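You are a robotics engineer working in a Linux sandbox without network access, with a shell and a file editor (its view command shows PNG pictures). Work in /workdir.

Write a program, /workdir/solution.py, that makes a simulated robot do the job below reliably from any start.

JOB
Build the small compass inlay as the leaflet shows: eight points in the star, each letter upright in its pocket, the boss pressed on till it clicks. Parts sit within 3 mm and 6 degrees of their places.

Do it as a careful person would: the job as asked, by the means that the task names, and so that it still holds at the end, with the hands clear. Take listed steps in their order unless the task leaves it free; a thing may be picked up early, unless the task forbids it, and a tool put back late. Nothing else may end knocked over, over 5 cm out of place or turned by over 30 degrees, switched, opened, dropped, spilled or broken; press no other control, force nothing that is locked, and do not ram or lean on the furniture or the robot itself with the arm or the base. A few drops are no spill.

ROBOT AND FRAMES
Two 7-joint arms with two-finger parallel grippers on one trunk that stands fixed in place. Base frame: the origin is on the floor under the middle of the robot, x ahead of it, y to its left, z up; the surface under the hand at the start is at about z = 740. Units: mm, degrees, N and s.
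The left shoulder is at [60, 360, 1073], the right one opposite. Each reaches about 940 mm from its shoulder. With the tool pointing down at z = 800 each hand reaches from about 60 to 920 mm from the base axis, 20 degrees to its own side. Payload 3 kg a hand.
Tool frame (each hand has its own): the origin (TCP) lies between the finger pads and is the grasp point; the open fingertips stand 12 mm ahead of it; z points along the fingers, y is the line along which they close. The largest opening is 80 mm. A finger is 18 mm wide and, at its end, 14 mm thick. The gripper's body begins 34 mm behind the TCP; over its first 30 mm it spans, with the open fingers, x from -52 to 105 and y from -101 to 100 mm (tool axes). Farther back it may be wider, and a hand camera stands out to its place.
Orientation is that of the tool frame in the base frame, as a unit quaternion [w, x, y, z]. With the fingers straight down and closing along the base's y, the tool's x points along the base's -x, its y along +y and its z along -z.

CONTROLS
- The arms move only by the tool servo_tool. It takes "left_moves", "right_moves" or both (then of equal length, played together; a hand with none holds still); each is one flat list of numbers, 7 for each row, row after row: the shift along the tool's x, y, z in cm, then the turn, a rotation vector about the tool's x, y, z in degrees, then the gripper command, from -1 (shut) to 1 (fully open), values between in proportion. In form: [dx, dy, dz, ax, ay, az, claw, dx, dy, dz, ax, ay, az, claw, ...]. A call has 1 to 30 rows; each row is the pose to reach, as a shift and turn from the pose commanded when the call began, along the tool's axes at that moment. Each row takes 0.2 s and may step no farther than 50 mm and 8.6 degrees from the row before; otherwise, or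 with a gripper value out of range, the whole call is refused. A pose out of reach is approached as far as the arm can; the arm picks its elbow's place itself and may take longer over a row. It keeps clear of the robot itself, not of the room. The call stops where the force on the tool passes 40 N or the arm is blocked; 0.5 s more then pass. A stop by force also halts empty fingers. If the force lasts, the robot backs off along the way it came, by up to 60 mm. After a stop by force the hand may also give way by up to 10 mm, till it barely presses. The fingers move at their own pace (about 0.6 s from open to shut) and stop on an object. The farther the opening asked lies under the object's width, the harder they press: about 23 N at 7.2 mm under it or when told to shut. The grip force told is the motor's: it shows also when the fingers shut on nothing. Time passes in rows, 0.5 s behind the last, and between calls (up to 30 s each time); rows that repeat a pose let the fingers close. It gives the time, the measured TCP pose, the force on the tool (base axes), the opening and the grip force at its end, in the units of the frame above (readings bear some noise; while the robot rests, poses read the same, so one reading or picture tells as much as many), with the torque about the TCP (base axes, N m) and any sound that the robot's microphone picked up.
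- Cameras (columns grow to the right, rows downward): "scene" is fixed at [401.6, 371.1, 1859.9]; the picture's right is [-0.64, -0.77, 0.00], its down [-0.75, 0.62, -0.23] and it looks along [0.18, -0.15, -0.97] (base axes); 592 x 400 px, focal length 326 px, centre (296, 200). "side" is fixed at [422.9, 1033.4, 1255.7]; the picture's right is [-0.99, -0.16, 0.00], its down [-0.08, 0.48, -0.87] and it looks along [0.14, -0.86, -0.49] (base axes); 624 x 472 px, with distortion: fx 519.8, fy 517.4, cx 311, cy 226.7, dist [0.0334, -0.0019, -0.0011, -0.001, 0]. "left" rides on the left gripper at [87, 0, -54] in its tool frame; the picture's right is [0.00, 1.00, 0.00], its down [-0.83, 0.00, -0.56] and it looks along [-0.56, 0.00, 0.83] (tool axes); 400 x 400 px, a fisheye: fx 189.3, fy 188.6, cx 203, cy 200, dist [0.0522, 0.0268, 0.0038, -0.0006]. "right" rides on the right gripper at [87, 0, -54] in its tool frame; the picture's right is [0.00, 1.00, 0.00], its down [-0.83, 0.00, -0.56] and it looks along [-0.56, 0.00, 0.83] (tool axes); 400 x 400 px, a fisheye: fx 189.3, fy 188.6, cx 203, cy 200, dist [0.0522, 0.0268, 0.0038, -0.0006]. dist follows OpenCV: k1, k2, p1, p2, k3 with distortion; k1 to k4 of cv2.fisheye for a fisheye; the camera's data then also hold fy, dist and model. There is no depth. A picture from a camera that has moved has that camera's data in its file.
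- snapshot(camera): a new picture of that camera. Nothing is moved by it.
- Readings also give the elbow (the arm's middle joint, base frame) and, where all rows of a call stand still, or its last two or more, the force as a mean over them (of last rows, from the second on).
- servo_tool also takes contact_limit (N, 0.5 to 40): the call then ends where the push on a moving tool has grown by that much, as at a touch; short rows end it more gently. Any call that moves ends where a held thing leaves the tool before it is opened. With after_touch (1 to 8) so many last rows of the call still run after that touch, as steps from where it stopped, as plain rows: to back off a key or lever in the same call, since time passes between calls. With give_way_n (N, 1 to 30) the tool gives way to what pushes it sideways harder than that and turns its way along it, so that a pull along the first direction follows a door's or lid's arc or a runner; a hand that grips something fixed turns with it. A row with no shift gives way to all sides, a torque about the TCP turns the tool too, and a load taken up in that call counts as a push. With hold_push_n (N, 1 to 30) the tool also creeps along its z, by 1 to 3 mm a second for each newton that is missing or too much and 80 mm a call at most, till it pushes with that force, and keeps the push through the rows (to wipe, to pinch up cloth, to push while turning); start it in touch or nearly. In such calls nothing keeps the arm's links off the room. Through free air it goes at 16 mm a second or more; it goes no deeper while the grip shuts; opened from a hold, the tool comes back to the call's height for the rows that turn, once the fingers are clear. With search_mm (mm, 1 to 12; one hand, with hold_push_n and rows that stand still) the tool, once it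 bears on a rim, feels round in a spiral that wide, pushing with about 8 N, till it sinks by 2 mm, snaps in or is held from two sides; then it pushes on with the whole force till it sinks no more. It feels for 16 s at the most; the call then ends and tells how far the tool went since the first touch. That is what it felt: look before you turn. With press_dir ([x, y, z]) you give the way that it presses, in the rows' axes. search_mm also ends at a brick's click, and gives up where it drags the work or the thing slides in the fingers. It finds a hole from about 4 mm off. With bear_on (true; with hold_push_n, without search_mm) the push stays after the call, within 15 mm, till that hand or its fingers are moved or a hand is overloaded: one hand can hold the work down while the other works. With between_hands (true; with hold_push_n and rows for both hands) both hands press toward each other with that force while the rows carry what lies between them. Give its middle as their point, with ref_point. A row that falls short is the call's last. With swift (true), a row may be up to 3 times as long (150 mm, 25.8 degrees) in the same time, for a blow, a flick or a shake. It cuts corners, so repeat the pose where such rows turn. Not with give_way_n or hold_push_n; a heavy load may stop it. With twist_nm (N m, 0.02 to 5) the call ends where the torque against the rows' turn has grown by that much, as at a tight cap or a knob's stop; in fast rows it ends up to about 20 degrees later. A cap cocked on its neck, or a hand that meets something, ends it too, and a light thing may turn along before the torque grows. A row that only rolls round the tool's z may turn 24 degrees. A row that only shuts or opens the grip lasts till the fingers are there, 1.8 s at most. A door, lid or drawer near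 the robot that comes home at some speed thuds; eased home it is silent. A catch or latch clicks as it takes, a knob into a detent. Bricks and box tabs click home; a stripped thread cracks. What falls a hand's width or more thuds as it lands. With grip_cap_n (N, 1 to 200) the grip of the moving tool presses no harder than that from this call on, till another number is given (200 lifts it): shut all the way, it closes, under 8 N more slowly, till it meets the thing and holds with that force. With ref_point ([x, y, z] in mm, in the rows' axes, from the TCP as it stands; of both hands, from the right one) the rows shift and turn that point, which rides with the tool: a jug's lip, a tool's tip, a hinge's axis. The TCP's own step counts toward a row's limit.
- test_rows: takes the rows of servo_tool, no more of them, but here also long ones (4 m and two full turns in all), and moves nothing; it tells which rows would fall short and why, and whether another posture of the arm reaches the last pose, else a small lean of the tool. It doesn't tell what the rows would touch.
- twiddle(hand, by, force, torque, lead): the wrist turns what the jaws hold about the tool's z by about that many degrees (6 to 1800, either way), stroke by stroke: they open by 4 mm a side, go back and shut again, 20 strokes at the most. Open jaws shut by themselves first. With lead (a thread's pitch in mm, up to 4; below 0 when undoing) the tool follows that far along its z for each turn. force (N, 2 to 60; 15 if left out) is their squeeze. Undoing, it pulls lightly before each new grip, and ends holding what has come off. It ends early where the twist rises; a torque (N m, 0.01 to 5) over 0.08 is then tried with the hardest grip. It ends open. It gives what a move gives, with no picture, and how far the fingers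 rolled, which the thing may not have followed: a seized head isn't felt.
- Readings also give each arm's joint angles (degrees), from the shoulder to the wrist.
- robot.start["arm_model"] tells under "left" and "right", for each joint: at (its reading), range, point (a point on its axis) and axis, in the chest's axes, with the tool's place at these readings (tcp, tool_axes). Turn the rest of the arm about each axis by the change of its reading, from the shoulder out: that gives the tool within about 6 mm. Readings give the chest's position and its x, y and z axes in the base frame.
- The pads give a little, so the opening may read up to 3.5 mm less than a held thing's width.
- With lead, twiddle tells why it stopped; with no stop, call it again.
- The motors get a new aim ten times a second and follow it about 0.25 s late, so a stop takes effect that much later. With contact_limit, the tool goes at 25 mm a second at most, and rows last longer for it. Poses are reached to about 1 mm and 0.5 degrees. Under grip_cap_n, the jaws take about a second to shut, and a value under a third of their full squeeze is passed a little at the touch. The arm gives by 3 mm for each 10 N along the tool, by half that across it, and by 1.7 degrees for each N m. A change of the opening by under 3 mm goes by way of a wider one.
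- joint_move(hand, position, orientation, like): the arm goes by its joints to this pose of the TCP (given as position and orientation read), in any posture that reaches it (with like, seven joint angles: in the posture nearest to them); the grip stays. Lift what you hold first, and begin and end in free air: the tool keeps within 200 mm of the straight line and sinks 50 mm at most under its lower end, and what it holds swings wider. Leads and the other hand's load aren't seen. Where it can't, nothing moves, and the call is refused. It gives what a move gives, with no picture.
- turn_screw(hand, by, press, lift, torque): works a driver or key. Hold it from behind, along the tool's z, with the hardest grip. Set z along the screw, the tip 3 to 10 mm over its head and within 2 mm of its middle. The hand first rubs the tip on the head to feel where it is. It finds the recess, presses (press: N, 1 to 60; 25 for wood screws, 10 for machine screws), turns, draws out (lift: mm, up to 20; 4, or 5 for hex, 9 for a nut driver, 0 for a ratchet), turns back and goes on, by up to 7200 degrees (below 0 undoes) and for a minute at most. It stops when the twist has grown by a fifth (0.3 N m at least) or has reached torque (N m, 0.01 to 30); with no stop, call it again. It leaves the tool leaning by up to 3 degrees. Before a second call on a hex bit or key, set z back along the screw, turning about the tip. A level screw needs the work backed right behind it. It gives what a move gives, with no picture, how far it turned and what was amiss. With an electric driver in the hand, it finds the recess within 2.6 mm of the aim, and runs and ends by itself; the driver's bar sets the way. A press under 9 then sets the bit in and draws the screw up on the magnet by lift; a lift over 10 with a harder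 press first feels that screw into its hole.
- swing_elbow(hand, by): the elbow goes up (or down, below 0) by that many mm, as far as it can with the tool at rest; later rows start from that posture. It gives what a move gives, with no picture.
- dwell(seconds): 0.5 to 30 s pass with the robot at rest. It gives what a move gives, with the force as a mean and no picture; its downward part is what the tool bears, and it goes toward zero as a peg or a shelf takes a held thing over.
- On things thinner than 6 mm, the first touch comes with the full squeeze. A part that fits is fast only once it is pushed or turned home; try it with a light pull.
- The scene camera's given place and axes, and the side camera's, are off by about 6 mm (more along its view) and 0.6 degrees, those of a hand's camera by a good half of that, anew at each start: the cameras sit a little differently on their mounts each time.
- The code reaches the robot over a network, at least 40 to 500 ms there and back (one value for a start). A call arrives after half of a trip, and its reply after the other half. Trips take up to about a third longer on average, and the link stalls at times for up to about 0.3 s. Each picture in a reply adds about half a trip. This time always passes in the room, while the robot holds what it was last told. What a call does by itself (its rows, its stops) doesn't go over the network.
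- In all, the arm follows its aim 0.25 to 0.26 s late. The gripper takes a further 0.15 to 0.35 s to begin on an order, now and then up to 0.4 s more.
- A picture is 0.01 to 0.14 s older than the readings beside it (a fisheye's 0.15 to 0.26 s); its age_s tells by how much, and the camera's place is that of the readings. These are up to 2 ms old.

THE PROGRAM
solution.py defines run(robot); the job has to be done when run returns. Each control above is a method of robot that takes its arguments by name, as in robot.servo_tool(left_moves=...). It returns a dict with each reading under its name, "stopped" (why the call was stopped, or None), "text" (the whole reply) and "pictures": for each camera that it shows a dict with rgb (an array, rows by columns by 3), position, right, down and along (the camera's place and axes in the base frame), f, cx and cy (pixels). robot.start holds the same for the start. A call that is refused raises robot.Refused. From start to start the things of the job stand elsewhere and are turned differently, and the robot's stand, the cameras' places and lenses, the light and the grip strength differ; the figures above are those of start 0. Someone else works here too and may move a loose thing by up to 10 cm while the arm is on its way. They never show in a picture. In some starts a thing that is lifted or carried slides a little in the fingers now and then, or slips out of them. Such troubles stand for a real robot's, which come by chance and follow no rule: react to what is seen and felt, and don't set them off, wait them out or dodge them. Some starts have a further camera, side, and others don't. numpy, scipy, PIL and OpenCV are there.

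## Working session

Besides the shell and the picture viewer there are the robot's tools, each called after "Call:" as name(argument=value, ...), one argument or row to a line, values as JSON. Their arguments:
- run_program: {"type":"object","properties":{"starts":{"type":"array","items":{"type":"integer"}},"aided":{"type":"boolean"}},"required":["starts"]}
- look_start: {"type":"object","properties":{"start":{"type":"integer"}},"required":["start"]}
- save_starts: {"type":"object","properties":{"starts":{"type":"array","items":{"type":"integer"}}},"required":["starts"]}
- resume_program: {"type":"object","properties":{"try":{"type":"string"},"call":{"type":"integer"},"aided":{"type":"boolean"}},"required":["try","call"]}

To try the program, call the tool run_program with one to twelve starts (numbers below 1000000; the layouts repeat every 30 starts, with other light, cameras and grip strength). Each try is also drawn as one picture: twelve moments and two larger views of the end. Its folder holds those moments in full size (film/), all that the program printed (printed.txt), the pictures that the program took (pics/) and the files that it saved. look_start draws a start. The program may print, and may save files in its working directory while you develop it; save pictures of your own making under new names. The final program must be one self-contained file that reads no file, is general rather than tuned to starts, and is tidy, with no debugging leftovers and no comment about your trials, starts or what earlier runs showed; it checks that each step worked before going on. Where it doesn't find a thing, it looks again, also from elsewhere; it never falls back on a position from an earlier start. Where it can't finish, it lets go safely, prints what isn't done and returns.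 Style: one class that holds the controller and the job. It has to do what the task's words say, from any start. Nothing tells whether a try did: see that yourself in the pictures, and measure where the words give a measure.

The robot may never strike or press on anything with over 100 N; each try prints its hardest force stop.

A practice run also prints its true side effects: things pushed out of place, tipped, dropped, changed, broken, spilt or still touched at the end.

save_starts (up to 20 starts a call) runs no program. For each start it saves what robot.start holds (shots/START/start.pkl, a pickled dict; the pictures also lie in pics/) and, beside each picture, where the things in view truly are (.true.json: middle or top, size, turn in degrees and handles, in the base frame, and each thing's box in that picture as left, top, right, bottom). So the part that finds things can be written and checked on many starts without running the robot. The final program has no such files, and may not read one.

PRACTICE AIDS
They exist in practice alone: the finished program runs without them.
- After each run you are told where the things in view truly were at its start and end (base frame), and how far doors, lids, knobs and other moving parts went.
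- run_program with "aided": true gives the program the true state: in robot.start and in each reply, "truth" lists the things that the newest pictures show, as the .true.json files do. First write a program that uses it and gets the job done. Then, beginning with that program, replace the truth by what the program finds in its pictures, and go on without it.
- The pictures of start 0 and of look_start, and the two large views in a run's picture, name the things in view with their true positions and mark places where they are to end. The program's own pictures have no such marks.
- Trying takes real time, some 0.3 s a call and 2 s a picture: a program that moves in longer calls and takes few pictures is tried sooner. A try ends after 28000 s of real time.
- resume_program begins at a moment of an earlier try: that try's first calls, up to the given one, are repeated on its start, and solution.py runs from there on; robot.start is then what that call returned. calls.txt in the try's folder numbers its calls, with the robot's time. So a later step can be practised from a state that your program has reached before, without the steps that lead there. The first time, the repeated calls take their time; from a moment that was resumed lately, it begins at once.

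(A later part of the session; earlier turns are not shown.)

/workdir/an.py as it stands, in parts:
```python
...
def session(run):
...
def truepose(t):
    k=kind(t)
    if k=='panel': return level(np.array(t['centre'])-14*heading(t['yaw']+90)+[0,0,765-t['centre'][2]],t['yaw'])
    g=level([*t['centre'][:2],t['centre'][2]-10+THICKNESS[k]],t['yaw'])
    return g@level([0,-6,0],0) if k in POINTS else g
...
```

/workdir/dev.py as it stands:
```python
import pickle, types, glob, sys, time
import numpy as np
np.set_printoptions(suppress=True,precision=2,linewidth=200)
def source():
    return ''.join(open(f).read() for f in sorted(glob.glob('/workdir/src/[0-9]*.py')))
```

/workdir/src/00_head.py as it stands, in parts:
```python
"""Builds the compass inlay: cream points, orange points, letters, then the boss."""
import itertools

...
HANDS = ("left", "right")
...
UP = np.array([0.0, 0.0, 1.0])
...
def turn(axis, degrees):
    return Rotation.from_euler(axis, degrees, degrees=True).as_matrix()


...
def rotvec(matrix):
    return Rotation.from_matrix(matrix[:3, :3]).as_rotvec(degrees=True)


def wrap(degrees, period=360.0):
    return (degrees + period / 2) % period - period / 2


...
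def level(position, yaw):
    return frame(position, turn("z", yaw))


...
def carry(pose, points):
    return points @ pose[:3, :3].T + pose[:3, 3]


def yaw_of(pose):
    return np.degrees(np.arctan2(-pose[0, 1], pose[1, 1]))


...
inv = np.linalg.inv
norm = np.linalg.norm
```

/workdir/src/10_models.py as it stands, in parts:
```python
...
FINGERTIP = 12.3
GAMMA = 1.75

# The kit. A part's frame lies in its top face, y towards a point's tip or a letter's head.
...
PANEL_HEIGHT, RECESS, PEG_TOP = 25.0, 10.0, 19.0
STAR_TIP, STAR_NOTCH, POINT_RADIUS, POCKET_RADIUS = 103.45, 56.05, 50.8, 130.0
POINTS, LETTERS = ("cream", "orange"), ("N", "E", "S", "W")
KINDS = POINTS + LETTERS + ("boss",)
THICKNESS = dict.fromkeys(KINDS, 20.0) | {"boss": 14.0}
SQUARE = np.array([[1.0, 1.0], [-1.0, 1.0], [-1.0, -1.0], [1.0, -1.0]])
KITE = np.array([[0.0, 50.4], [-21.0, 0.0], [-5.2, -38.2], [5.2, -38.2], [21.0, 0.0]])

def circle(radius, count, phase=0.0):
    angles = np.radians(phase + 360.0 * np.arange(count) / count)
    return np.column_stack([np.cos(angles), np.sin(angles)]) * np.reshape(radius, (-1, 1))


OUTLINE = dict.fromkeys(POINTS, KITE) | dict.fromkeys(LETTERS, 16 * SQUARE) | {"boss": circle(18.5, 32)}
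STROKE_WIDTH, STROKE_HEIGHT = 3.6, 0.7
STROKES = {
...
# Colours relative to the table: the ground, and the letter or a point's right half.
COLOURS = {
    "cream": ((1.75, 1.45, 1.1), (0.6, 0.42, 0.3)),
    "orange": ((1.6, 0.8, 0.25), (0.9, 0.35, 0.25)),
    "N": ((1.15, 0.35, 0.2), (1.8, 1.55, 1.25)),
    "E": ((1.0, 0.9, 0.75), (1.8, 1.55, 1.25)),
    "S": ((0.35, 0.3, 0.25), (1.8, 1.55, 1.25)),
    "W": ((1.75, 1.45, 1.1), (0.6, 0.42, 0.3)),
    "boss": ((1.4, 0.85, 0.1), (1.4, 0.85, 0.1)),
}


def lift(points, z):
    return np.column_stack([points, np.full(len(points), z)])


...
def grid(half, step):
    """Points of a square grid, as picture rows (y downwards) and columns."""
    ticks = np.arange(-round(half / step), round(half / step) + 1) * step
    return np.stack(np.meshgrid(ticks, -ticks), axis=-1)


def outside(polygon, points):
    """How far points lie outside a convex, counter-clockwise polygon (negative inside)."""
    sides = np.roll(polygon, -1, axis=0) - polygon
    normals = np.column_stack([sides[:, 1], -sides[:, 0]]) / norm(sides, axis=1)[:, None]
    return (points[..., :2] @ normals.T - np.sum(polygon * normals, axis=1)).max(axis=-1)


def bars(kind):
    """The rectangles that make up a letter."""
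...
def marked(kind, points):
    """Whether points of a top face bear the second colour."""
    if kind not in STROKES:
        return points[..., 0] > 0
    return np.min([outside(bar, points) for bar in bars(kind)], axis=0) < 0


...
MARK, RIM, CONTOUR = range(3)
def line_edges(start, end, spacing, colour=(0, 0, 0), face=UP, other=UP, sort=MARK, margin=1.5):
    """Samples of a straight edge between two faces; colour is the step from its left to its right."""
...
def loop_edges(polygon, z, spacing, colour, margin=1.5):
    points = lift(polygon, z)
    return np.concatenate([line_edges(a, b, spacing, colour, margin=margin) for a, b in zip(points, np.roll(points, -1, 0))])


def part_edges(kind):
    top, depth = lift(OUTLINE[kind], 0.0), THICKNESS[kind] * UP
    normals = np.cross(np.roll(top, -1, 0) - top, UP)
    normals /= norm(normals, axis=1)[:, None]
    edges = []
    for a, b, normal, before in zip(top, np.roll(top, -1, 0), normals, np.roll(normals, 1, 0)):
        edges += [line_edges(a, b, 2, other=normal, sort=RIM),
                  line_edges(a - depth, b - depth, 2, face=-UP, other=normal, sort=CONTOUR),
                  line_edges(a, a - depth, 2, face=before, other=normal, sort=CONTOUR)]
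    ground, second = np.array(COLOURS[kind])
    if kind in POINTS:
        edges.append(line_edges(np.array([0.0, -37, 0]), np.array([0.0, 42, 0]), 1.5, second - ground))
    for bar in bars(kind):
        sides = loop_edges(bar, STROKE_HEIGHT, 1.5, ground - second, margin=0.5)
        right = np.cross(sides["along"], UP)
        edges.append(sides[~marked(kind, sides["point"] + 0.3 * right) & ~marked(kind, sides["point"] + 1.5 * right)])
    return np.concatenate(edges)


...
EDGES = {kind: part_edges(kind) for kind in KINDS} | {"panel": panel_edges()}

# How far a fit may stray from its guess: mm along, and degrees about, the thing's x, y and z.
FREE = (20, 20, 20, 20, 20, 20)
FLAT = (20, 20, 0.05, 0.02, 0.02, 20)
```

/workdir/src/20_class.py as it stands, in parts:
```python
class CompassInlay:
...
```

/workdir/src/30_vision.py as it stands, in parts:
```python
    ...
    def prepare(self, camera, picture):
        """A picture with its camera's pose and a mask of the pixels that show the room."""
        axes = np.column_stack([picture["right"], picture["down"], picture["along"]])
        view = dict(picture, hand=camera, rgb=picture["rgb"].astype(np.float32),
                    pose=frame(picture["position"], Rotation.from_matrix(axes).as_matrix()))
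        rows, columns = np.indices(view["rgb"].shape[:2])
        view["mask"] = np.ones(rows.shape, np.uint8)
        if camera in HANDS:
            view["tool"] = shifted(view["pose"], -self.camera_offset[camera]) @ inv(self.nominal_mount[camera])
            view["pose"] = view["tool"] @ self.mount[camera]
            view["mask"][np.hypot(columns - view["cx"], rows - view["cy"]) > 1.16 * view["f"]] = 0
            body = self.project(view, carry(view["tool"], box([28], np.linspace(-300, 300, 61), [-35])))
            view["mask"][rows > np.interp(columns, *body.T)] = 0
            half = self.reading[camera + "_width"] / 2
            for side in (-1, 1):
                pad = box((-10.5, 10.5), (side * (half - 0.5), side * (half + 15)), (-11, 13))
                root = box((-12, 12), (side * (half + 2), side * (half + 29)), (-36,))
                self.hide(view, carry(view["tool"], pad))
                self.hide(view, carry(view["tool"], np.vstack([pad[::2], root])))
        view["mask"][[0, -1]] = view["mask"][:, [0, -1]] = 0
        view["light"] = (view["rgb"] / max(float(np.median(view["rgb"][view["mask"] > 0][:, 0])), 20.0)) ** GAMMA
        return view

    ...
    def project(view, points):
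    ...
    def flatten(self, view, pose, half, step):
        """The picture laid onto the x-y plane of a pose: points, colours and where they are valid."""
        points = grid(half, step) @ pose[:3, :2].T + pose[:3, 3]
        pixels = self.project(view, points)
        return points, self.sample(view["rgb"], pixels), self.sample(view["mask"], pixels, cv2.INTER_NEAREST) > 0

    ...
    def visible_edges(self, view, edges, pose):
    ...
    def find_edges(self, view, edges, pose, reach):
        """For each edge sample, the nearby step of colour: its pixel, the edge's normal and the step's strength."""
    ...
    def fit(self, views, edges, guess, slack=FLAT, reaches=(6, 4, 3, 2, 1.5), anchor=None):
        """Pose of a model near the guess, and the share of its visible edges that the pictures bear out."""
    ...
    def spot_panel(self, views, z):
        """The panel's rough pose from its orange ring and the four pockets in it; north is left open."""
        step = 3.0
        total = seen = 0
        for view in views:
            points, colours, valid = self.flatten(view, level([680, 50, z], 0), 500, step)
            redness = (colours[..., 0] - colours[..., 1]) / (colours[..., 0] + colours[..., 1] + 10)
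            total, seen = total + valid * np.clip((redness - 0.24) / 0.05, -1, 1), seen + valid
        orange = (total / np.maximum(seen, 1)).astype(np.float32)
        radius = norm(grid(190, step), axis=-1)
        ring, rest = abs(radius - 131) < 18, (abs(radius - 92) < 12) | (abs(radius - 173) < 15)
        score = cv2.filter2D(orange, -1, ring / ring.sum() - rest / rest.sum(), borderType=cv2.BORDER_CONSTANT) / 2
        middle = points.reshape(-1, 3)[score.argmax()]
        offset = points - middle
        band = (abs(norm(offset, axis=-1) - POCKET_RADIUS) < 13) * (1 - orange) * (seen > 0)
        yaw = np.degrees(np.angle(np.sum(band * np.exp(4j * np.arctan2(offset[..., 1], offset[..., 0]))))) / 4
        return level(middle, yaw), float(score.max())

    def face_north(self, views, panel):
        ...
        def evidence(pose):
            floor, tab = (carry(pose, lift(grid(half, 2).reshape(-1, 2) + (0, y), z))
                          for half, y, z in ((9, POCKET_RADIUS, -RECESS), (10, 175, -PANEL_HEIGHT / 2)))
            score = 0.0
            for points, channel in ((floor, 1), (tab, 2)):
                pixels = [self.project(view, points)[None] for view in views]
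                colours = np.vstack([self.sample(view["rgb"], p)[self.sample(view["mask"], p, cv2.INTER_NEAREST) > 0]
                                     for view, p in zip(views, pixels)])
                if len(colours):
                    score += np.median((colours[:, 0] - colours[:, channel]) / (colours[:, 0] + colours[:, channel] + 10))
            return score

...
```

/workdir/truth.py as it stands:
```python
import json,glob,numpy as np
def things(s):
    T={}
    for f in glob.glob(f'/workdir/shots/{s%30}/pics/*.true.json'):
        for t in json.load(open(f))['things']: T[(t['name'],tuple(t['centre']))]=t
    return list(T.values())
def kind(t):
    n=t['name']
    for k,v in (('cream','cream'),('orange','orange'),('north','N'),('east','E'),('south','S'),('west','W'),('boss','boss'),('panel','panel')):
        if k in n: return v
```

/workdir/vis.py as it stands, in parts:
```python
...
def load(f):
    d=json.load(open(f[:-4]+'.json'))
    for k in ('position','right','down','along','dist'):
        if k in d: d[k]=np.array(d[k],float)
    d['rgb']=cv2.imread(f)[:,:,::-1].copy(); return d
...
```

```bash
cd /workdir; cat > t11.py <<'E'
from an import *
# geometry: fit inset of silhouette for tiles / points from settled pictures
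c,L,view=session('runs/010_start25')
res={}
for i,l in enumerate(L):
    if l[0] not in('hover','held'): continue
    v=view(i); t=min([t for t in l[4] if kind(t) in KINDS],key=lambda t:norm(np.array(t['centre'])-v['tool'][:3,3]+[0,0,30])); k=kind(t); g=truepose(t)
    P,sup=c.fit([v],EDGES[k],g,(20,20,.3,.3,.3,20)); Q,s2=c.fit([v],EDGES[k],P,FREE,(2,1.5,1.5))
    sh=c.visible_edges(v,EDGES[k],P); px,n,stg=c.find_edges(v,sh,P,2); pts=carry(P,sh['point']); m=((px-c.project(v,pts))*n).sum(1)
    out=(sh['face']+sh['other'])@P[:3,:3].T; sg=np.sign(((c.project(v,pts+.1*out)-c.project(v,pts))*n).sum(1)); mm=m*sg*norm(pts-v['pose'][:3,3],axis=1)/v['f']
    sight=carry(inv(P),v['pose'][:3,3])-sh['point']; f,o=((sh[a]*sight).sum(1) for a in('face','other')); sil=f*o<0
    vert=abs(sh['along'][:,2])>.5; med=lambda q:round(float(np.median(mm[q&(stg>.05)])),2) if (q&(stg>.05)).sum()>2 else None
    print(l[0],k,(inv(g)@P)[:3,3].round(1),'free',(inv(v['tool'])@Q)[:3,3]-(inv(v['tool'])@P)[:3,3],rotvec(inv(P)@Q).round(1),'top sil',med((sh['sort']==RIM)&sil),'top in',med((sh['sort']==RIM)&~sil),'bot',med((sh['sort']==CONTOUR)&~vert),'vert',med(vert))
E
python t11.py
```

```text
hover cream [-0.2  0.4 -0.1] free [-1.41  0.08  2.33] [-1.1 -0.8  0.3] top sil -0.38 top in 0.17 bot -0.15 vert -0.0
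held cream [-0.1 -0.2 -0.2] free [-0.31 -0.28  1.08] [-1.4  1.   0.5] top sil -0.16 top in -0.05 bot -0.1 vert 0.46
hover cream [-0.2 -0.2 -0.1] free [-1.25 -0.02  1.8 ] [ 0.6 -2.1  0.2] top sil -0.08 top in -0.23 bot -0.95 vert -0.19
held cream [-0.5 -1.2 -0.1] free [-1.08 -0.05  0.86] [ 0.4 -0.8  0.3] top sil -0.03 top in -0.03 bot -0.84 vert -0.03
hover cream [-0.6 -0.1 -0.1] free [-0.96 -0.19  1.4 ] [ 0.1 -0.6  0. ] top sil -0.17 top in -0.42 bot -1.1 vert -0.06
held cream [-0.5  0.7 -0. ] free [-0.95 -0.02  0.88] [ 0.7 -1.4  0.2] top sil 0.0 top in -0.12 bot -0.52 vert 0.08
hover cream [-0.   0.1 -0.1] free [-0.31  0.12  0.74] [ 0.6 -1.2  0.4] top sil -0.08 top in -0.17 bot -0.27 vert 0.03
held cream [ 0.6 -0.1 -0.1] free [-0.86  0.49  1.52] [-2.  -0.9 -0.5] top sil -0.09 top in -0.22 bot -0.27 vert 0.11
hover orange [ 0.1  0.3 -0. ] free [-0.78 -0.07  1.59] [-1.2 -0.9  0.5] top sil -0.22 top in 0.08 bot -0.03 vert 0.1
held orange [-0.3 -1.  -0.1] free [-0.66 -0.11  0.73] [-0.5 -1.   0.4] top sil -0.23 top in -0.01 bot -0.02 vert 0.04
hover orange [-0.5 -0.9 -0. ] free [-1.13  0.06  1.68] [-1.  -1.2  0.4] top sil -0.33 top in -0.01 bot -0.01 vert 0.19
held orange [-0.3 -0.6 -0.1] free [-1.08  0.04  0.68] [-0.3 -0.9 -0. ] top sil -0.27 top in -0.21 bot -0.15 vert 0.02
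hover orange [ 0.8  0.4 -0.1] free [-1.76 -0.02  2.71] [-1.7 -1.   0.5] top sil -0.43 top in 0.1 bot -0.22 vert -0.02
held orange [ 0.2 -0.3 -0.2] free [-1.44 -0.19  1.56] [-0.9 -0.7  0.2] top sil -0.43 top in 0.01 bot -0.17 vert 0.27
hover orange [-0.8  1.1 -0.1] free [-0.84  0.1   1.55] [-1.5 -0.7 -0.4] top sil -0.06 top in -0.02 bot -0.43 vert -0.19
held orange [-0.6  1.4 -0.1] free [-1.12  0.32  1.16] [-0.5 -0.5 -0.3] top sil -0.11 top in -0.05 bot None vert -0.12
hover N [-0.2  0.9 -0. ] free [-0.03  0.    0.06] [ 0.2  0.1 -0. ] top sil -0.03 top in -0.03 bot -1.19 vert -0.02
held N [ 0.   0.7 -0.1] free [-0.69  0.    0.51] [ 0.4  0.5 -0.4] top sil -0.19 top in 0.19 bot -1.21 vert -0.11
hover W [-0.6 -1.3 -0. ] free [-3.23 -0.01  4.29] [1.6 0.6 0.5] top sil -0.54 top in -0.03 bot -1.36 vert -0.62
held W [-0.2 -1.   0.1] free [-0.15  0.03  0.13] [0.6 0.8 0.4] top sil 0.09 top in -0.16 bot -1.06 vert -0.09
hover E [-0.8 -0.1 -0. ] free [-0.5   0.05  0.56] [-0.8 -0.2 -0.6] top sil -0.5 top in -0.01 bot -1.09 vert 0.01
held E [-0.4  0.5 -0.1] free [-0.33  0.    0.23] [-0.2 -0.2 -0.1] top sil 0.04 top in -0.28 bot None vert -0.06
hover S [ 0.5  0.6 -0. ] free [-0.3   0.02  0.36] [ 0.2  0.4 -0. ] top sil -0.12 top in None bot -1.22 vert -0.06
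held S [ 0.2  0.1 -0. ] free [-0.11  0.01  0.08] [-0.1 -0.3  0.3] top sil -0.09 top in None bot None vert -0.07
hover boss [1.4 0.2 0.1] free [ 1.64  0.17 -2.36] [-0.4 -1.  -1. ] top sil 0.28 top in 0.06 bot 0.35 vert 0.15
held boss [ 1.1 -0.3  0.1] free [ 0.64 -0.08 -0.54] [-0.5  0.1  0. ] top sil 0.24 top in -0.07 bot 0.11 vert None
```

```bash
cd /workdir; python - <<'E'
s=open('src/10_models.py').read()
s=s.replace("KITE = np.array([[0.0, 50.4], [-21.0, 0.0], [-5.2, -38.2], [5.2, -38.2], [21.0, 0.0]])","KITE = np.array([[0.0, 49.8], [-20.7, 0.0], [-5.0, -37.9], [5.0, -37.9], [20.7, 0.0]])")
s=s.replace('dict.fromkeys(LETTERS, 16 * SQUARE) | {"boss": circle(18.5, 32)}','dict.fromkeys(LETTERS, 15.85 * SQUARE) | {"boss": circle(18.8, 32)}')
a=s.index("COLOURS = {"); b=s.index("def lift(")
s=s[:a]+'''COLOURS = {
    "cream": ((1.87, 1.67, 1.39), (0.53, 0.4, 0.31)),
    "orange": ((1.65, 0.97, 0.41), (0.94, 0.4, 0.28)),
    "N": ((1.07, 0.42, 0.3), (2.05, 1.85, 1.62)),
    "E": ((1.02, 0.92, 0.79), (2.05, 1.85, 1.62)),
    "S": ((0.4, 0.34, 0.28), (2.05, 1.85, 1.62)),
    "W": ((1.88, 1.7, 1.42), (0.55, 0.42, 0.31)),
    "boss": ((1.4, 1.0, 0.28), (1.4, 1.0, 0.28)),
}


'''+s[b:]
a=s.index("def part_edges("); b=s.index("# How far a fit")
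s=s[:a]+'''def prism_edges(outline, height, spacing):
    top, depth = lift(outline, 0.0), height * UP
    normals = np.cross(np.roll(top, -1, 0) - top, UP)
    normals /= norm(normals, axis=1)[:, None]
    edges = []
    for a, b, normal, before in zip(top, np.roll(top, -1, 0), normals, np.roll(normals, 1, 0)):
        edges += [line_edges(a, b, spacing, other=normal, sort=RIM),
                  line_edges(a - depth, b - depth, spacing, face=-UP, other=normal, sort=CONTOUR),
                  line_edges(a, a - depth, spacing, face=before, other=normal, sort=CONTOUR)]
    return np.concatenate(edges)


def part_edges(kind):
    edges = [prism_edges(OUTLINE[kind], THICKNESS[kind] - TILE_BEVEL * (kind in LETTERS), 2)]
    ground, second = np.array(COLOURS[kind])
    if kind in POINTS:
        edges.append(line_edges(np.array([0.0, -37, 0]), np.array([0.0, 42, 0]), 1.5, second - ground))
    for bar in bars(kind):
        sides = loop_edges(bar, STROKE_HEIGHT, 1.5, ground - second, margin=0.5)
        right = np.cross(sides["along"], UP)
        edges.append(sides[~marked(kind, sides["point"] + 0.3 * right) & ~marked(kind, sides["point"] + 1.5 * right)])
    return np.concatenate(edges)


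def panel_edges():
    star = circle(np.tile([STAR_TIP, STAR_NOTCH], 8), 16)
    pockets = [loop_edges(middle + 16.5 * SQUARE, 0, 4, (1, 0.3, 0), 3) for middle in circle(POCKET_RADIUS, 4)]
    return np.concatenate(pockets + [prism_edges(OUTLINE["panel"], PANEL_HEIGHT, 6),
                                     loop_edges(star, 0, 6, (1, 0.7, 0.3), 5),
                                     loop_edges(circle(106.95, 120), 0.2, 9, (0.6, 0.7, 0.8)),
                                     loop_edges(circle(110.45, 120), 0.2, 9, (-0.3, -0.8, -0.8)),
                                     loop_edges(circle(152.75, 120), 0.2, 9, (-1, -0.3, 0))])


EDGES = {kind: part_edges(kind) for kind in KINDS} | {"panel": panel_edges()}


@functools.cache
def template(kind, yaw):
    """A part's top face as it looks from above, softly focused, and the mask of its inside."""
    fine = 3
    points = lift(grid(PLAN_STEP * (round(OUTLINE[kind].max() / PLAN_STEP) + 4), PLAN_STEP / fine).reshape(-1, 2), 0)
    points = (points @ turn("z", yaw)).reshape(2 * [round(len(points) ** 0.5)] + [3])
    colours = np.array(COLOURS[kind], np.float32)[marked(kind, points).astype(int)]
    colours = cv2.GaussianBlur(colours ** GAMMA, None, 1.2 * fine) ** (1 / GAMMA)
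    inside = outside(OUTLINE[kind], points) < -1.5
    return colours[::fine, ::fine], inside[::fine, ::fine].astype(np.float32)


'''+s[b:]
s=s.replace('OUTLINE = dict.fromkeys(POINTS, KITE)','OUTLINE = {"panel": circle(173.2, 8, 22.5)} | dict.fromkeys(POINTS, KITE)')
s=s.replace("STROKE_WIDTH, STROKE_HEIGHT = 3.6, 0.7","TILE_BEVEL, STROKE_WIDTH, STROKE_HEIGHT = 1.5, 3.6, 0.7").replace("GAMMA = 1.75\n","GAMMA, PLAN_STEP = 1.75, 2.0\n")
open('src/10_models.py','w').write(s)
s=open('src/00_head.py').read(); s=s.replace("import itertools","import functools\nimport itertools"); open('src/00_head.py','w').write(s)
s=open('src/30_vision.py').read()
s=s.replace('''        view["light"] = (view["rgb"] / max(float(np.median(view["rgb"][view["mask"] > 0][:, 0])), 20.0)) ** GAMMA
''','''        shown = view["rgb"][view["mask"] > 0]
        greyness = shown.min(axis=1) / (shown.max(axis=1) + 5)
        view["rgb"] /= np.median(shown[greyness >= np.percentile(greyness, 85)], axis=0) + 1
        view["light"] = view["rgb"] ** GAMMA
''')
s=s.replace("(colours[..., 0] + colours[..., 1] + 10)","(colours[..., 0] + colours[..., 1] + 0.1)").replace("colours[:, channel] + 10)","colours[:, channel] + 0.1)")
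open('src/30_vision.py','w').write(s)
E
cat > src/35_find.py <<'E'

    # ------------------------------------------------------------------ the parts

    def plan_view(self, view, pose, half):
        points, colours, valid = self.flatten(view, pose, half, PLAN_STEP)
        return points, cv2.GaussianBlur(colours, None, 0.8), valid.astype(np.float32)

    @staticmethod
    def mismatch(colours, valid, kind, yaw):
        """For each place in a plan view, how unlike it is to a part's top face at this yaw."""
        pattern, inside = template(kind, yaw)

        def correlate(image, kernel):
            return cv2.matchTemplate(image, kernel, cv2.TM_CCORR) + 1e-3

        common = correlate(colours, pattern * inside[..., None])
        power = correlate(np.sum(colours ** 2, axis=2) + 100 * (1 - valid), inside)
        own = np.sum(pattern ** 2 * inside[..., None])
        spread = np.sum((pattern - np.average(pattern.reshape(-1, 3), 0, inside.ravel())) ** 2 * inside[..., None]) / own
        return (1 - common ** 2 / (np.abs(power) * own) + 0.02 * np.log(np.abs(common) / own) ** 2) / max(spread, 0.025)

    def likeness(self, view, kind, pose):
        """The mismatch between a picture and a part's top face at this pose."""
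        half = PLAN_STEP * (len(template(kind, 0)[1]) // 2)
        return float(self.mismatch(*self.plan_view(view, pose, half)[1:], kind, 0)[0, 0])

    def sightings(self, view, kind, middle, half, slack=FLAT, count=6):
        """Poses at which a picture shows this kind of part, in a level square round the middle, with their faults."""
        border = len(template(kind, 0)[1]) // 2
        points, colours, valid = self.plan_view(view, level(middle, 0), half + border * PLAN_STEP)
        yaws = range(0, PERIOD[kind], 12)
        faults = np.array([self.mismatch(colours, valid, kind, yaw) for yaw in yaws])
        best, found = faults.min(axis=0), []
        for _ in range(count):
            row, column = np.unravel_index(best.argmin(), best.shape)
            if best[row, column] > 0.9:
                break
            guess = level(points[row + border, column + border], yaws[faults[:, row, column].argmin()])
            pose, support = self.fit([view], EDGES[kind], guess, slack, (4, 3, 2, 1.5))
            found.append((self.likeness(view, kind, pose), support, pose, best[row, column]))
            cv2.circle(best, (int(column), int(row)), 10, 1.0, -1)
        return found
E
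sed -i 's/^THICKNESS = /PERIOD = dict.fromkeys(KINDS, 360) | {"N": 180, "S": 180, "boss": 1}\nTHICKNESS = /' src/10_models.py
cat > t12.py <<'E'
from an import *
from truth import things
cal=pickle.load(open('cal.pkl','rb')); R=[]
for s in (0,1,3,7,11,19,23,26):
    st=pickle.load(open(f'shots/{s}/start.pkl','rb')); c=CompassInlay(types.SimpleNamespace(start=st))
    for h in HANDS: c.mount[h]=cal[s,h]
    L=pickle.load(open(f'runs/007_start{s}/log.pkl','rb')); T=[t for t in things(s) if kind(t) in KINDS]; t0=time.time()
    for i,l in enumerate(L):
        if l[0]!='survey': continue
        c.reading=l[3]; v=c.prepare(l[1],l[2])
        for k in KINDS:
            for like,sup,P,raw in c.sightings(v,k,[*v['tool'][:2,3],740+THICKNESS[k]],240):
                j=min(range(len(T)),key=lambda j:norm(truepose(T[j])[:2,3]-P[:2,3])); g=truepose(T[j]); d=norm(g[:2,3]-P[:2,3])
                ok=d<8 and kind(T[j])==k and abs(wrap(yaw_of(P)-yaw_of(g),PERIOD[k]))<10
                R.append((s,i,k,ok,j,like,sup,raw,d,kind(T[j]),P[:2,3]))
    print(s,time.time()-t0,[(kind(t),t['centre']) for j,t in enumerate(T) if not any(r[0]==s and r[3] and r[4]==j for r in R)])
pickle.dump(R,open('R.pkl','wb'))
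for k in KINDS:
    best={}
    for r in R:
        if r[2]==k and r[3]: best[r[0],r[4]]=min(best.get((r[0],r[4]),(9,)),(r[5]+1-r[6],r[5],r[6],r[7],r[8]))
    B=np.array(list(best.values())); print(k,'true best: median',np.median(B,0),'worst',B[B[:,0].argmax()])
    F=sorted([r for r in R if r[2]==k and not r[3]],key=lambda r:r[5]+1-r[6])[:4]
    for r in F: print('    false',r[0],r[1],np.array([r[5]+1-r[6],*r[5:9]]),r[9],r[10])
E
python t12.py
```

```text
0 13.201753854751587 [('boss', [769.0, -89.0, 750.0])]
1 12.260104179382324 [('boss', [696.0, -487.0, 750.0])]
3 11.65927505493164 [('boss', [926.0, -231.0, 750.0])]
7 11.457852840423584 [('boss', [650.0, -101.0, 750.0])]
11 11.970423936843872 [('S', [493.0, 159.0, 750.0]), ('boss', [505.0, -218.0, 750.0])]
19 13.287759780883789 [('boss', [686.0, -183.0, 750.0])]
23 13.315145492553711 [('cream', [430.0, 125.0, 750.0]), ('boss', [410.0, -374.0, 750.0])]
26 13.835476160049438 [('boss', [788.0, -305.0, 750.0])]
cream true best: median [0.11 0.04 0.94 0.07 1.1 ] worst [0.26 0.06 0.8  0.04 4.11]
    false 7 13 [0.21 0.03 0.83 0.09 9.26] cream [ 727.89 -173.3 ]
    false 7 1 [ 0.44  0.1   0.66  0.2  12.93] cream [647.54 416.54]
    false 1 15 [  0.5    0.05   0.56   0.07 213.98] orange [ 970.6  -112.44]
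    false 7 2 [ 0.51  0.18  0.67  0.18 82.51] orange [837.69 274.28]
orange true best: median [0.11 0.08 0.97 0.12 0.96] worst [0.24 0.1  0.86 0.2  0.88]
    false 0 13 [  0.74   0.33   0.59   0.23 124.33] cream [573.44  22.3 ]
    false 23 1 [  0.79   0.36   0.57   0.32 111.18] cream [745.81 170.16]
    false 19 13 [  0.8    0.35   0.55   0.28 100.3 ] cream [ 533.88 -102.77]
    false 19 13 [ 0.81  0.33  0.52  0.31 79.49] boss [ 659.1 -108.2]
N true best: median [0.11 0.11 1.   0.18 0.74] worst [0.15 0.15 1.   0.18 0.98]
    false 1 0 [1.   0.82 0.82 0.82 1.  ] E [518.1  481.56]
    false 11 2 [1.08 0.85 0.77 0.83 2.27] E [802.07 332.06]
    false 0 1 [1.11 0.85 0.74 0.83 1.56] E [720.6  450.33]
    false 26 1 [1.11 0.9  0.79 0.87 1.11] E [594.24 305.09]
E true best: median [0.25 0.2  0.96 0.24 1.06] worst [0.43 0.4  0.97 0.41 1.03]
    false 0 0 [0.9  0.65 0.75 0.89 3.16] E [719.53 449.02]
    false 3 1 [  1.04   0.5    0.46   0.46 212.43] S [801.47 715.93]
    false 19 2 [  1.14   0.61   0.47   0.43 150.7 ] E [949.97 241.14]
    false 0 1 [  1.16   0.61   0.46   0.54 231.08] cream [754.   763.27]
S true best: median [0.15 0.1  0.95 0.17 0.89] worst [0.18 0.18 1.   0.2  0.46]
    false 1 0 [0.46 0.33 0.87 0.34 1.01] E [518.07 481.6 ]
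    false 11 2 [0.55 0.35 0.8  0.35 2.26] E [802.08 332.11]
    false 26 1 [0.56 0.35 0.8  0.36 1.11] E [593.94 305.11]
    false 0 1 [0.56 0.34 0.79 0.35 1.69] E [720.51 450.2 ]
W true best: median [0.19 0.15 0.97 0.18 0.83] worst [0.41 0.34 0.93 0.29 0.58]
    false 0 1 [  1.04   0.58   0.53   0.8  255.44] cream [772.8  779.06]
    false 3 1 [  1.15   0.65   0.5    0.57 171.53] S [742.45 651.06]
    false 19 1 [  1.16   0.62   0.46   0.49 143.22] orange [692.57 604.61]
    false 26 1 [  1.21   0.74   0.53   0.6  179.57] cream [746.17 652.66]
numpy/_core/fromnumeric.py:3860: RuntimeWarning: Mean of empty slice.
  return _methods._mean(a, axis=axis, dtype=dtype,
numpy/_core/_methods.py:144: RuntimeWarning: invalid value encountered in scalar divide
  ret = ret.dtype.type(ret / rcount)
Traceback (most recent call last):
  File "/workdir/t12.py", line 22, in <module>
    B=np.array(list(best.values())); print(k,'true best: median',np.median(B,0),'worst',B[B[:,0].argmax()])
                                                                                          ~^^^^^
IndexError: too many indices for array: array is 1-dimensional, but 2 were indexed
```

```bash
cd /workdir; python - <<'E'
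s=open('src/35_find.py').read()
s=s.replace('''        pattern, inside = template(kind, yaw)

''','''        pattern, inside = template(kind, yaw)
        if kind == "boss":
            colours = colours * (norm(pattern[0, 0]) / (norm(colours, axis=2, keepdims=True) + 0.01)) ** 0.85

''').replace("max(spread, 0.025)","max(spread, 0.02)")
s+='''
    def spot_leaflet(self, views):
        """The pose of the leaflet's lower edge, y pointing behind it: a long bright border with bare table before it."""
        step, total, seen = 4.0, 0, 0
        for view in views:
            points, colours, valid = self.flatten(view, level([850, 50, self.table], 0), 600, step)
            bright = np.clip(np.log(colours.min(axis=2) + 0.01) / 0.3, -1, 1)
            total, seen = total + valid * bright, seen + valid
        bright = (total / np.maximum(seen, 1)).astype(np.float32)
        layers, best = np.dstack([bright, abs(bright)]), (0, None)
        for yaw in range(-150, -28, 2):
            x, y = np.moveaxis(grid(260, step) @ turn("z", yaw)[:2, :2], -1, 0)
            behind, before = ((abs(x) < LEAFLET_WIDTH / 2) & (abs(y - side * 12) < 10) for side in (1, -1))
            beside = (abs(abs(x) - LEAFLET_WIDTH / 2 - 25) < 20) & (abs(y - 8) < 6)
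            kernel = np.dstack([behind / behind.sum() - 0.3 * beside / beside.sum(), -1.0 * before / before.sum()])
            score = cv2.matchTemplate(layers, kernel.astype(np.float32), cv2.TM_CCORR)
            if score.max() > best[0]:
                best = score.max(), level(points[tuple(np.add(np.unravel_index(score.argmax(), score.shape), len(x) // 2))], yaw)
        return best
'''
open('src/35_find.py','w').write(s)
s=open('src/10_models.py').read()
s=s.replace("POINTS, LETTERS = ","LEAFLET_WIDTH, LEAFLET_HEIGHT, LEAFLET_SLOPE = 420.0, 265.0, 54.0\nPOINTS, LETTERS = ")
open('src/10_models.py','w').write(s)
E
sed -i 's/for k in KINDS:/for k in sys.argv[1:]:/; s/,240)/,300)/' t12.py; python t12.py boss S cream
cat > t13.py <<'E'
from an import *
from truth import things
cal=pickle.load(open('cal.pkl','rb'))
for s in range(30):
    st=pickle.load(open(f'shots/{s}/start.pkl','rb')); c=CompassInlay(types.SimpleNamespace(start=st)); c.table=740
    p=truepose([t for t in things(s) if kind(t)=='panel'][0])
    VV=[[c.prepare(k,q) for k,q in st['pictures'].items() if k!='side']]
    if (s,'left') in cal:
        V=[]
        for l in pickle.load(open(f'runs/007_start{s}/log.pkl','rb')):
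            if l[0] in('survey','scene'): c.reading=l[3]; V.append(c.prepare(l[1],l[2]))
        VV+=[V[:-1],V[-1:]]
    for V in VV:
        sc,F=c.spot_leaflet(V)
        if F is None: print('none'); continue
        print(s,round(float(sc),2),F[:2,3],round(yaw_of(F)),carry(inv(F),p[:3,3])[:2].round(),end=' | ')
    print()
E
python t13.py
```

```text
0 7.2330968379974365 [('orange', [611.0, -333.0, 750.0]), ('orange', [487.0, 471.0, 750.0]), ('orange', [635.0, -164.0, 750.0]), ('orange', [780.0, 377.0, 750.0]), ('N', [792.0, -149.0, 750.0]), ('E', [722.0, 451.0, 750.0]), ('W', [509.0, -89.0, 750.0])]
1 6.961374282836914 [('orange', [791.0, -230.0, 750.0]), ('orange', [657.0, 382.0, 750.0]), ('orange', [699.0, -260.0, 750.0]), ('orange', [874.0, 238.0, 750.0]), ('N', [476.0, -367.0, 750.0]), ('E', [519.0, 482.0, 750.0]), ('W', [452.0, -193.0, 750.0])]
3 6.715335369110107 [('orange', [757.0, -159.0, 750.0]), ('orange', [724.0, 416.0, 750.0]), ('orange', [608.0, -282.0, 750.0]), ('orange', [522.0, 450.0, 750.0]), ('N', [858.0, -154.0, 750.0]), ('E', [656.0, 482.0, 750.0]), ('W', [545.0, -138.0, 750.0])]
7 6.775706052780151 [('cream', [918.0, -202.0, 750.0]), ('orange', [821.0, -303.0, 750.0]), ('orange', [552.0, 470.0, 750.0]), ('orange', [514.0, -212.0, 750.0]), ('orange', [837.0, 359.0, 750.0]), ('N', [821.0, -181.0, 750.0]), ('E', [601.0, 575.0, 750.0]), ('W', [759.0, -98.0, 750.0])]
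11 6.927833080291748 [('orange', [698.0, -246.0, 750.0]), ('orange', [523.0, 351.0, 750.0]), ('orange', [514.0, -120.0, 750.0]), ('orange', [879.0, 254.0, 750.0]), ('N', [636.0, -167.0, 750.0]), ('E', [800.0, 333.0, 750.0]), ('W', [773.0, -237.0, 750.0])]
19 7.003858327865601 [('orange', [661.0, -274.0, 750.0]), ('orange', [491.0, 292.0, 750.0]), ('orange', [641.0, -433.0, 750.0]), ('orange', [776.0, 485.0, 750.0]), ('N', [772.0, -275.0, 750.0]), ('E', [838.0, 342.0, 750.0]), ('W', [915.0, -328.0, 750.0])]
23 6.953459978103638 [('orange', [791.0, -374.0, 750.0]), ('orange', [585.0, 290.0, 750.0]), ('orange', [511.0, -267.0, 750.0]), ('orange', [523.0, 400.0, 750.0]), ('N', [609.0, -232.0, 750.0]), ('E', [724.0, 330.0, 750.0]), ('W', [792.0, -204.0, 750.0])]
26 7.051379203796387 [('orange', [710.0, -147.0, 750.0]), ('orange', [719.0, 316.0, 750.0]), ('orange', [691.0, -428.0, 750.0]), ('orange', [897.0, 241.0, 750.0]), ('N', [643.0, -223.0, 750.0]), ('E', [594.0, 304.0, 750.0]), ('W', [648.0, -328.0, 750.0])]
boss true best: median [0.6  0.58 0.98 0.48 0.86] worst [0.69 0.67 0.98 0.49 7.93]
    false 23 2 [  0.59   0.17   0.58   0.19 295.01] cream [1109.43  266.81]
    false 23 2 [  0.71   0.29   0.58   0.26 289.11] cream [1101.77  290.68]
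    false 0 2 [  0.75   0.17   0.42   0.2  254.71] S [1109.54  444.87]
    false 0 2 [  0.86   0.25   0.39   0.27 238.45] S [1094.86  461.31]
S true best: median [0.16 0.1  0.94 0.15 0.92] worst [0.23 0.09 0.86 0.08 2.  ]
    false 1 0 [0.46 0.33 0.87 0.34 1.01] E [518.07 481.6 ]
    false 11 2 [0.55 0.35 0.8  0.35 2.26] E [802.08 332.11]
    false 26 1 [0.56 0.35 0.8  0.36 1.11] E [593.94 305.11]
    false 0 1 [0.56 0.34 0.79 0.35 1.69] E [720.51 450.2 ]
cream true best: median [0.11 0.04 0.94 0.07 1.21] worst [0.26 0.06 0.8  0.04 4.11]
    false 7 14 [0.12 0.03 0.91 0.1  8.61] cream [ 917.63 -187.51]
    false 3 13 [0.15 0.05 0.9  0.04 8.69] cream [ 770.33 -256.22]
    false 7 13 [0.2  0.03 0.83 0.02 9.25] cream [ 727.91 -173.3 ]
    false 19 15 [  0.37   0.05   0.68   0.05 186.32] cream [873.83 -40.95]
0 0.29 [1134.  134.] -146 [ 410. -313.] | 0 0.17 [1190.  174.] -128 [ 359. -444.] | 0 0.28 [1158.  146.] -86 [ -56. -536.] | 
1 0.1 [510.  58.] -100 [-10. 205.] | 1 0.05 [534. 158.] -112 [ 49. 214.] | 1 0.19 [ 510. -166.] -30 [ 78. 273.] | 
2 0.09 [1174.   10.] -78 [ -78. -485.] | 
3 0.13 [1190.   86.] -98 [  43. -477.] | 3 0.15 [1174.   98.] -46 [-329. -324.] | 3 0.18 [1190.  -30.] -88 [-156. -473.] | 
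4 0.15 [1146.  302.] -132 [ 382. -238.] | 
5 0.28 [1178.   54.] -102 [ 128. -502.] | 
6 0.14 [1170.   30.] -126 [ 204. -430.] | 
7 0.08 [1118.   34.] -30 [-384. -105.] | 7 0.12 [954. 118.] -88 [ -25. -220.] | 7 0.08 [ 510. -102.] -30 [ 75. 317.] | 
none

9 0.07 [1170.   54.] -88 [   2. -487.] | 
10 0.24 [1158.  106.] -96 [  73. -474.] | 
11 0.1 [1154. -130.] -30 [-447.  -68.] | 11 0.03 [1190.   22.] -54 [-279. -362.] | 11 0.1 [1154. -130.] -30 [-447.  -68.] | 
12 0.16 [1150.  -18.] -84 [ -61. -462.] | 
none

14 0.3 [1146.   98.] -88 [  -3. -463.] | 
15 0.23 [1078.    6.] -30 [-425.  -85.] | 
16 0.01 [1158.  -30.] -130 [ 197. -390.] | 
17 0.42 [1138.  158.] -98 [ 162. -451.] | 
18 0.19 [1190.   94.] -90 [  40. -501.] | 
19 0.23 [1174.   50.] -142 [ 466. -336.] | 19 0.02 [862.  10.] -94 [   0. -262.] | 19 0.21 [1094.  -38.] -90 [ -66. -494.] | 
20 0.12 [1190.   74.] -80 [   0. -529.] | 
none

22 0.17 [1190.  174.] -150 [ 459. -254.] | 
23 0.28 [1190.   30.] -90 [  -5. -507.] | 23 0.16 [1190.  -34.] -142 [ 357. -367.] | 23 0.14 [1190.  390.] -134 [ 608. -118.] | 
24 0.18 [1182.  102.] -88 [  40. -511.] | 
25 0.23 [1190.   58.] -82 [ -65. -571.] | 
26 0.34 [1190.  126.] -82 [ -47. -564.] | none
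26 0.16 [1182.  110.] -92 [  35. -556.] | 
none

28 0.32 [1150.  202.] -102 [ 182. -441.] | 
29 0.26 [1182.  -38.] -136 [ 346. -398.] | 
```

```bash
cd /workdir; cat > t14.py <<'E'
from an import *
cal=pickle.load(open('cal.pkl','rb')); ims=[]
for s in (0,1,26):
    st=pickle.load(open(f'shots/{s}/start.pkl','rb')); c=CompassInlay(types.SimpleNamespace(start=st)); c.table=740
    for h in HANDS: c.mount[h]=cal[s,h]
    V=[]
    for l in pickle.load(open(f'runs/007_start{s}/log.pkl','rb')):
        if l[0] in('survey','scene'): c.reading=l[3]; V.append(c.prepare(l[1],l[2]))
    row=[]
    for v in (V[1],V[2],V[4],V[5],V[6]):
        _,col,val=c.flatten(v,level([850,50,740],-90),400,3); row.append(np.clip(col*val[...,None]*110,0,255).astype(np.uint8)[:,:,::-1])
    ims.append(np.hstack(row))
cv2.imwrite('v/a.png',np.vstack(ims))
E
python t14.py
```

```text
(no output)
```

View /workdir/v/a.png

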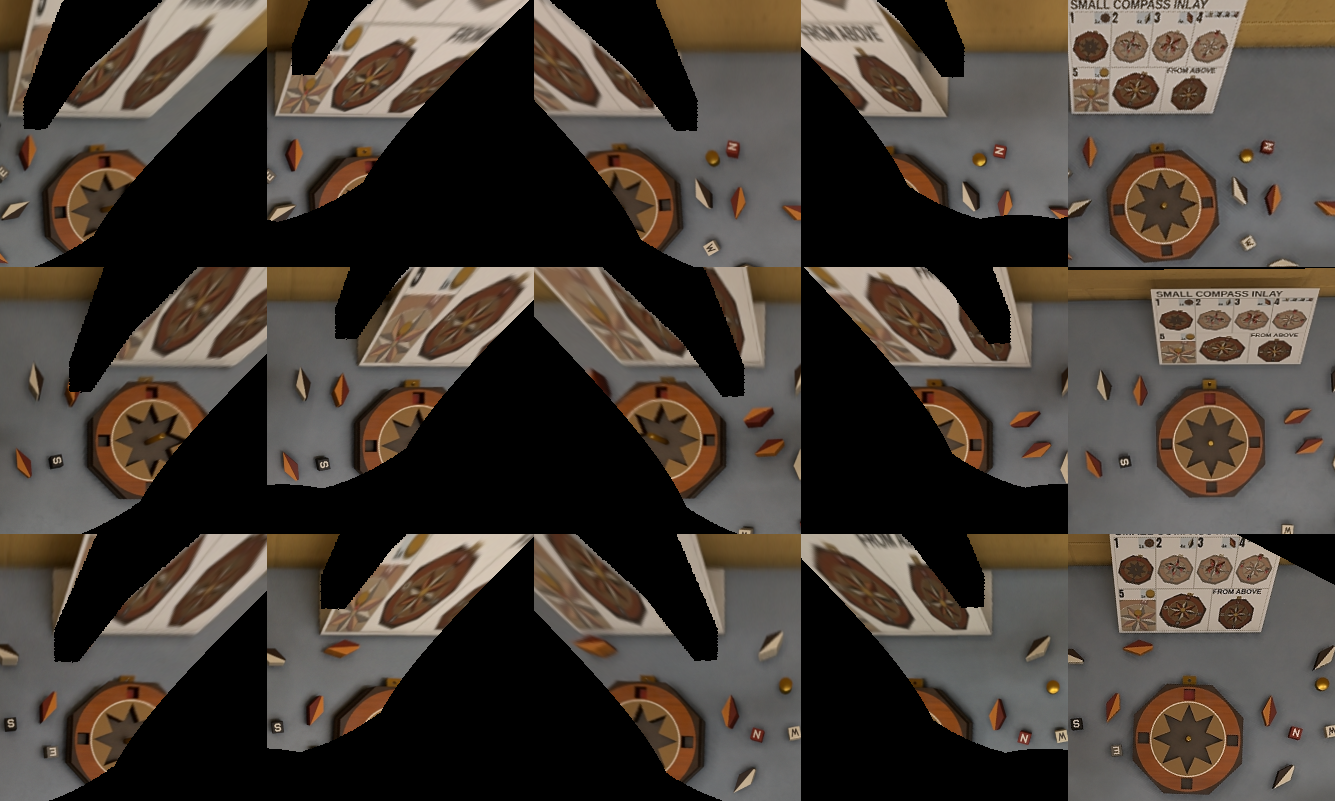

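```bash
cd /workdir; python - <<'E'
s=open('src/35_find.py').read()
a=s.index("    def spot_leaflet")
s=s[:a]+'''    def spot_leaflet(self, views):
        """The pose of the leaflet's lower edge, y pointing behind it: a long white border with bare table before it."""
        step, total, seen = 4.0, 0, 0
        for view in views:
            points, colours, valid = self.flatten(view, level([850, 50, self.table], 0), 600, step)
            red, blue = np.log(colours[..., 0] + 0.01), np.log(colours[..., 2] + 0.01)
            cues = np.dstack([np.clip(blue / 0.3, -2, 2), np.clip(2 - abs(red - blue) / 0.06, -1, 1)])
            total, seen = total + valid[..., None] * cues, seen + valid[..., None]
        cues, best = (total / np.maximum(seen, 1)).astype(np.float32), (-np.inf, None)
        for yaw in range(-140, -38, 2):
            x, y = np.moveaxis(grid(260, step) @ turn("z", yaw)[:2, :2], -1, 0)
            past = abs(x) - LEAFLET_WIDTH / 2
            border, behind, before, beside = (zone / zone.sum() for zone in (
                (past < 0) & (abs(y - 6) < 6), (past < 0) & (abs(y - 20) < 20), (past < 0) & (abs(y + 14) < 10),
                (abs(past - 25) < 20) & (abs(y - 8) < 8)))
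            kernel = np.dstack([border - before, before + 0.5 * beside - behind])
            score = cv2.matchTemplate(cues, kernel.astype(np.float32), cv2.TM_CCORR)
            middle = points[tuple(np.add(np.unravel_index(score.argmax(), score.shape), len(x) // 2))]
            best = max(best, (score.max(), level(middle, yaw)), key=lambda entry: entry[0])
        return best
'''
s=s.replace("** 0.85","** 0.95")
open('src/35_find.py','w').write(s)
E
python t13.py | awk '{printf "%s ", $0; if (NR%2==0) print ""}'; python t12.py boss | grep -v '^[0-9]'
```

```text
0 3.07 [906. 226.] -90 [  62. -287.] | 0 3.19 [906. 222.] -90 [  58. -287.] | 0 3.53 [910. 230.] -90 [  66. -291.] |  1 3.29 [958. -30.] -90 [ -62. -244.] | 1 3.02 [958. -26.] -90 [ -58. -244.] | 1 3.32 [958. -34.] -90 [ -66. -244.] |  
2 2.2 [898. -14.] -90 [   1. -215.] |  3 2.46 [934.  74.] -94 [ -20. -224.] | 3 2.86 [946.  74.] -92 [ -28. -235.] | 3 3.47 [926.  62.] -92 [ -40. -216.] |  
4 2.9 [954. 214.] -86 [  20. -243.] |  5 2.62 [894.  26.] -92 [   1. -234.] |  
6 3.03 [938. 110.] -86 [ -24. -235.] |  7 2.59 [950. 150.] -90 [  15. -217.] | 7 2.53 [946. 146.] -88 [   4. -213.] | 7 3.69 [950. 150.] -90 [  15. -217.] |  
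8 2.61 [910. 138.] -88 [  -5. -227.] |  9 3.1 [906.  46.] -90 [  11. -223.] |  
10 2.92 [902.  94.] -90 [  11. -223.] |  11 2.64 [970.  -2.] -86 [ -53. -234.] | 11 2.74 [962.  -6.] -88 [ -49. -227.] | 11 3.87 [974.  14.] -88 [ -29. -240.] |  
12 2.54 [898. -26.] -88 [ -27. -213.] |  13 3.15 [894. 142.] -90 [   3. -206.] |  
14 2.56 [898.  58.] -88 [ -34. -214.] |  15 3.21 [902. 142.] -88 [ -11. -235.] |  
16 2.75 [954.  86.] -88 [   9. -221.] |  17 2.44 [898. 158.] -92 [ 105. -225.] |  
18 2.68 [910.  58.] -90 [   4. -221.] |  19 3.07 [858.  82.] -102 [ 106. -241.] | 19 2.97 [862.  90.] -104 [ 123. -239.] | 19 3.46 [854.  82.] -104 [ 114. -233.] |  
20 3.06 [914.   2.] -90 [  20. -245.] |  21 2.48 [950.  18.] -88 [ -30. -230.] |  
22 2.56 [922. 198.] -90 [  34. -257.] |  23 3.17 [902.  38.] -90 [   3. -219.] | 23 2.59 [902.  42.] -92 [  15. -219.] | 23 3.5 [902.  38.] -90 [   3. -219.] |  
24 2.38 [930.  26.] -90 [ -18. -257.] |  25 3.23 [914.  26.] -86 [ -38. -296.] |  
26 3.16 [954.  86.] -90 [  -8. -329.] | 26 2.8 [954.  90.] -90 [  -4. -329.] | 26 3.61 [958.  86.] -90 [  -8. -333.] |  27 1.92 [894.  26.] -92 [  -2. -211.] |  
28 3.12 [894. 150.] -90 [  34. -213.] |  29 2.47 [894.  18.] -90 [  10. -237.] |  
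boss true best: median [0.5  0.46 0.97 0.39 0.86] worst [0.67 0.65 0.98 0.47 7.93]
    false 23 2 [  0.55   0.14   0.59   0.13 295.01] cream [1109.43  266.71]
    false 23 2 [  0.63   0.19   0.56   0.2  287.52] cream [1101.18  280.27]
    false 0 2 [  0.65   0.13   0.48   0.14 248.14] S [1102.02  438.75]
    false 19 1 [  0.8    0.2    0.4    0.13 126.85] cream [610.64 204.19]
```

```bash
cd /workdir; cat > t15.py <<'E'
from an import *
from truth import things
cal=pickle.load(open('cal.pkl','rb')); ims=[]
for s in (0,1,3,11,19,23,26):
    st=pickle.load(open(f'shots/{s}/start.pkl','rb')); c=CompassInlay(types.SimpleNamespace(start=st))
    for h in HANDS: c.mount[h]=cal[s,h]
    g=truepose([t for t in things(s) if kind(t)=='boss'][0])
    for l in pickle.load(open(f'runs/007_start{s}/log.pkl','rb')):
        if l[0]=='cal' or l[1]!='right': continue
        c.reading=l[3]; v=c.prepare(l[1],l[2])
        if norm(g[:2,3]-v['pose'][:2,3])>(200 if l[0]=='survey' else 95): continue
        P,sup=c.fit([v],EDGES['boss'],g,reaches=(3,2,1.5)); _,col,val=c.plan_view(v,P,26); ins=template('boss',0)[1]>0
        if not val[ins].all(): continue
        n=col[ins]/norm(col[ins],axis=1)[:,None]; print(s,l[0][0],n.mean(0),n.std(0),np.percentile(norm(col[ins],axis=1),[5,50,95]),round(c.likeness(v,'boss',P),2),round(sup,2))
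E
python t15.py
```

```text
0 s [0.82 0.55 0.14] [0.04 0.03 0.08] [1.04 1.16 2.58] 0.47 0.92
0 part [0.83 0.54 0.11] [0.02 0.02 0.06] [1.11 1.23 2.19] 0.47 0.98
1 s [0.81 0.56 0.16] [0.03 0.03 0.06] [1.07 1.44 3.  ] 0.31 0.92
1 part [0.83 0.54 0.1 ] [0.02 0.03 0.06] [0.86 1.05 1.85] 0.51 0.94
11 s [0.82 0.55 0.14] [0.03 0.03 0.08] [0.85 1.   2.5 ] 0.47 0.98
11 s [0.8  0.57 0.16] [0.04 0.03 0.07] [0.88 1.32 2.77] 0.38 0.84
11 part [0.82 0.56 0.13] [0.02 0.03 0.05] [0.88 1.31 2.47] 0.28 0.84
11 part [0.84 0.53 0.09] [0.03 0.03 0.06] [0.82 0.94 2.02] 0.69 0.98
19 s [0.82 0.55 0.15] [0.03 0.03 0.08] [0.93 1.22 2.96] 0.46 0.83
19 part [0.84 0.53 0.09] [0.02 0.02 0.05] [1.04 1.15 2.26] 0.58 0.96
23 s [0.81 0.56 0.15] [0.03 0.03 0.06] [0.92 1.37 2.57] 0.32 0.82
23 part [0.84 0.53 0.08] [0.02 0.02 0.05] [0.85 1.02 1.54] 0.68 0.94
26 s [0.81 0.56 0.13] [0.03 0.03 0.07] [1.01 1.21 2.94] 0.45 0.83
26 part [0.82 0.56 0.13] [0.03 0.03 0.06] [1.01 1.28 3.05] 0.36 0.84
26 part [0.84 0.53 0.08] [0.02 0.02 0.05] [1.   1.16 2.16] 0.64 0.96
```

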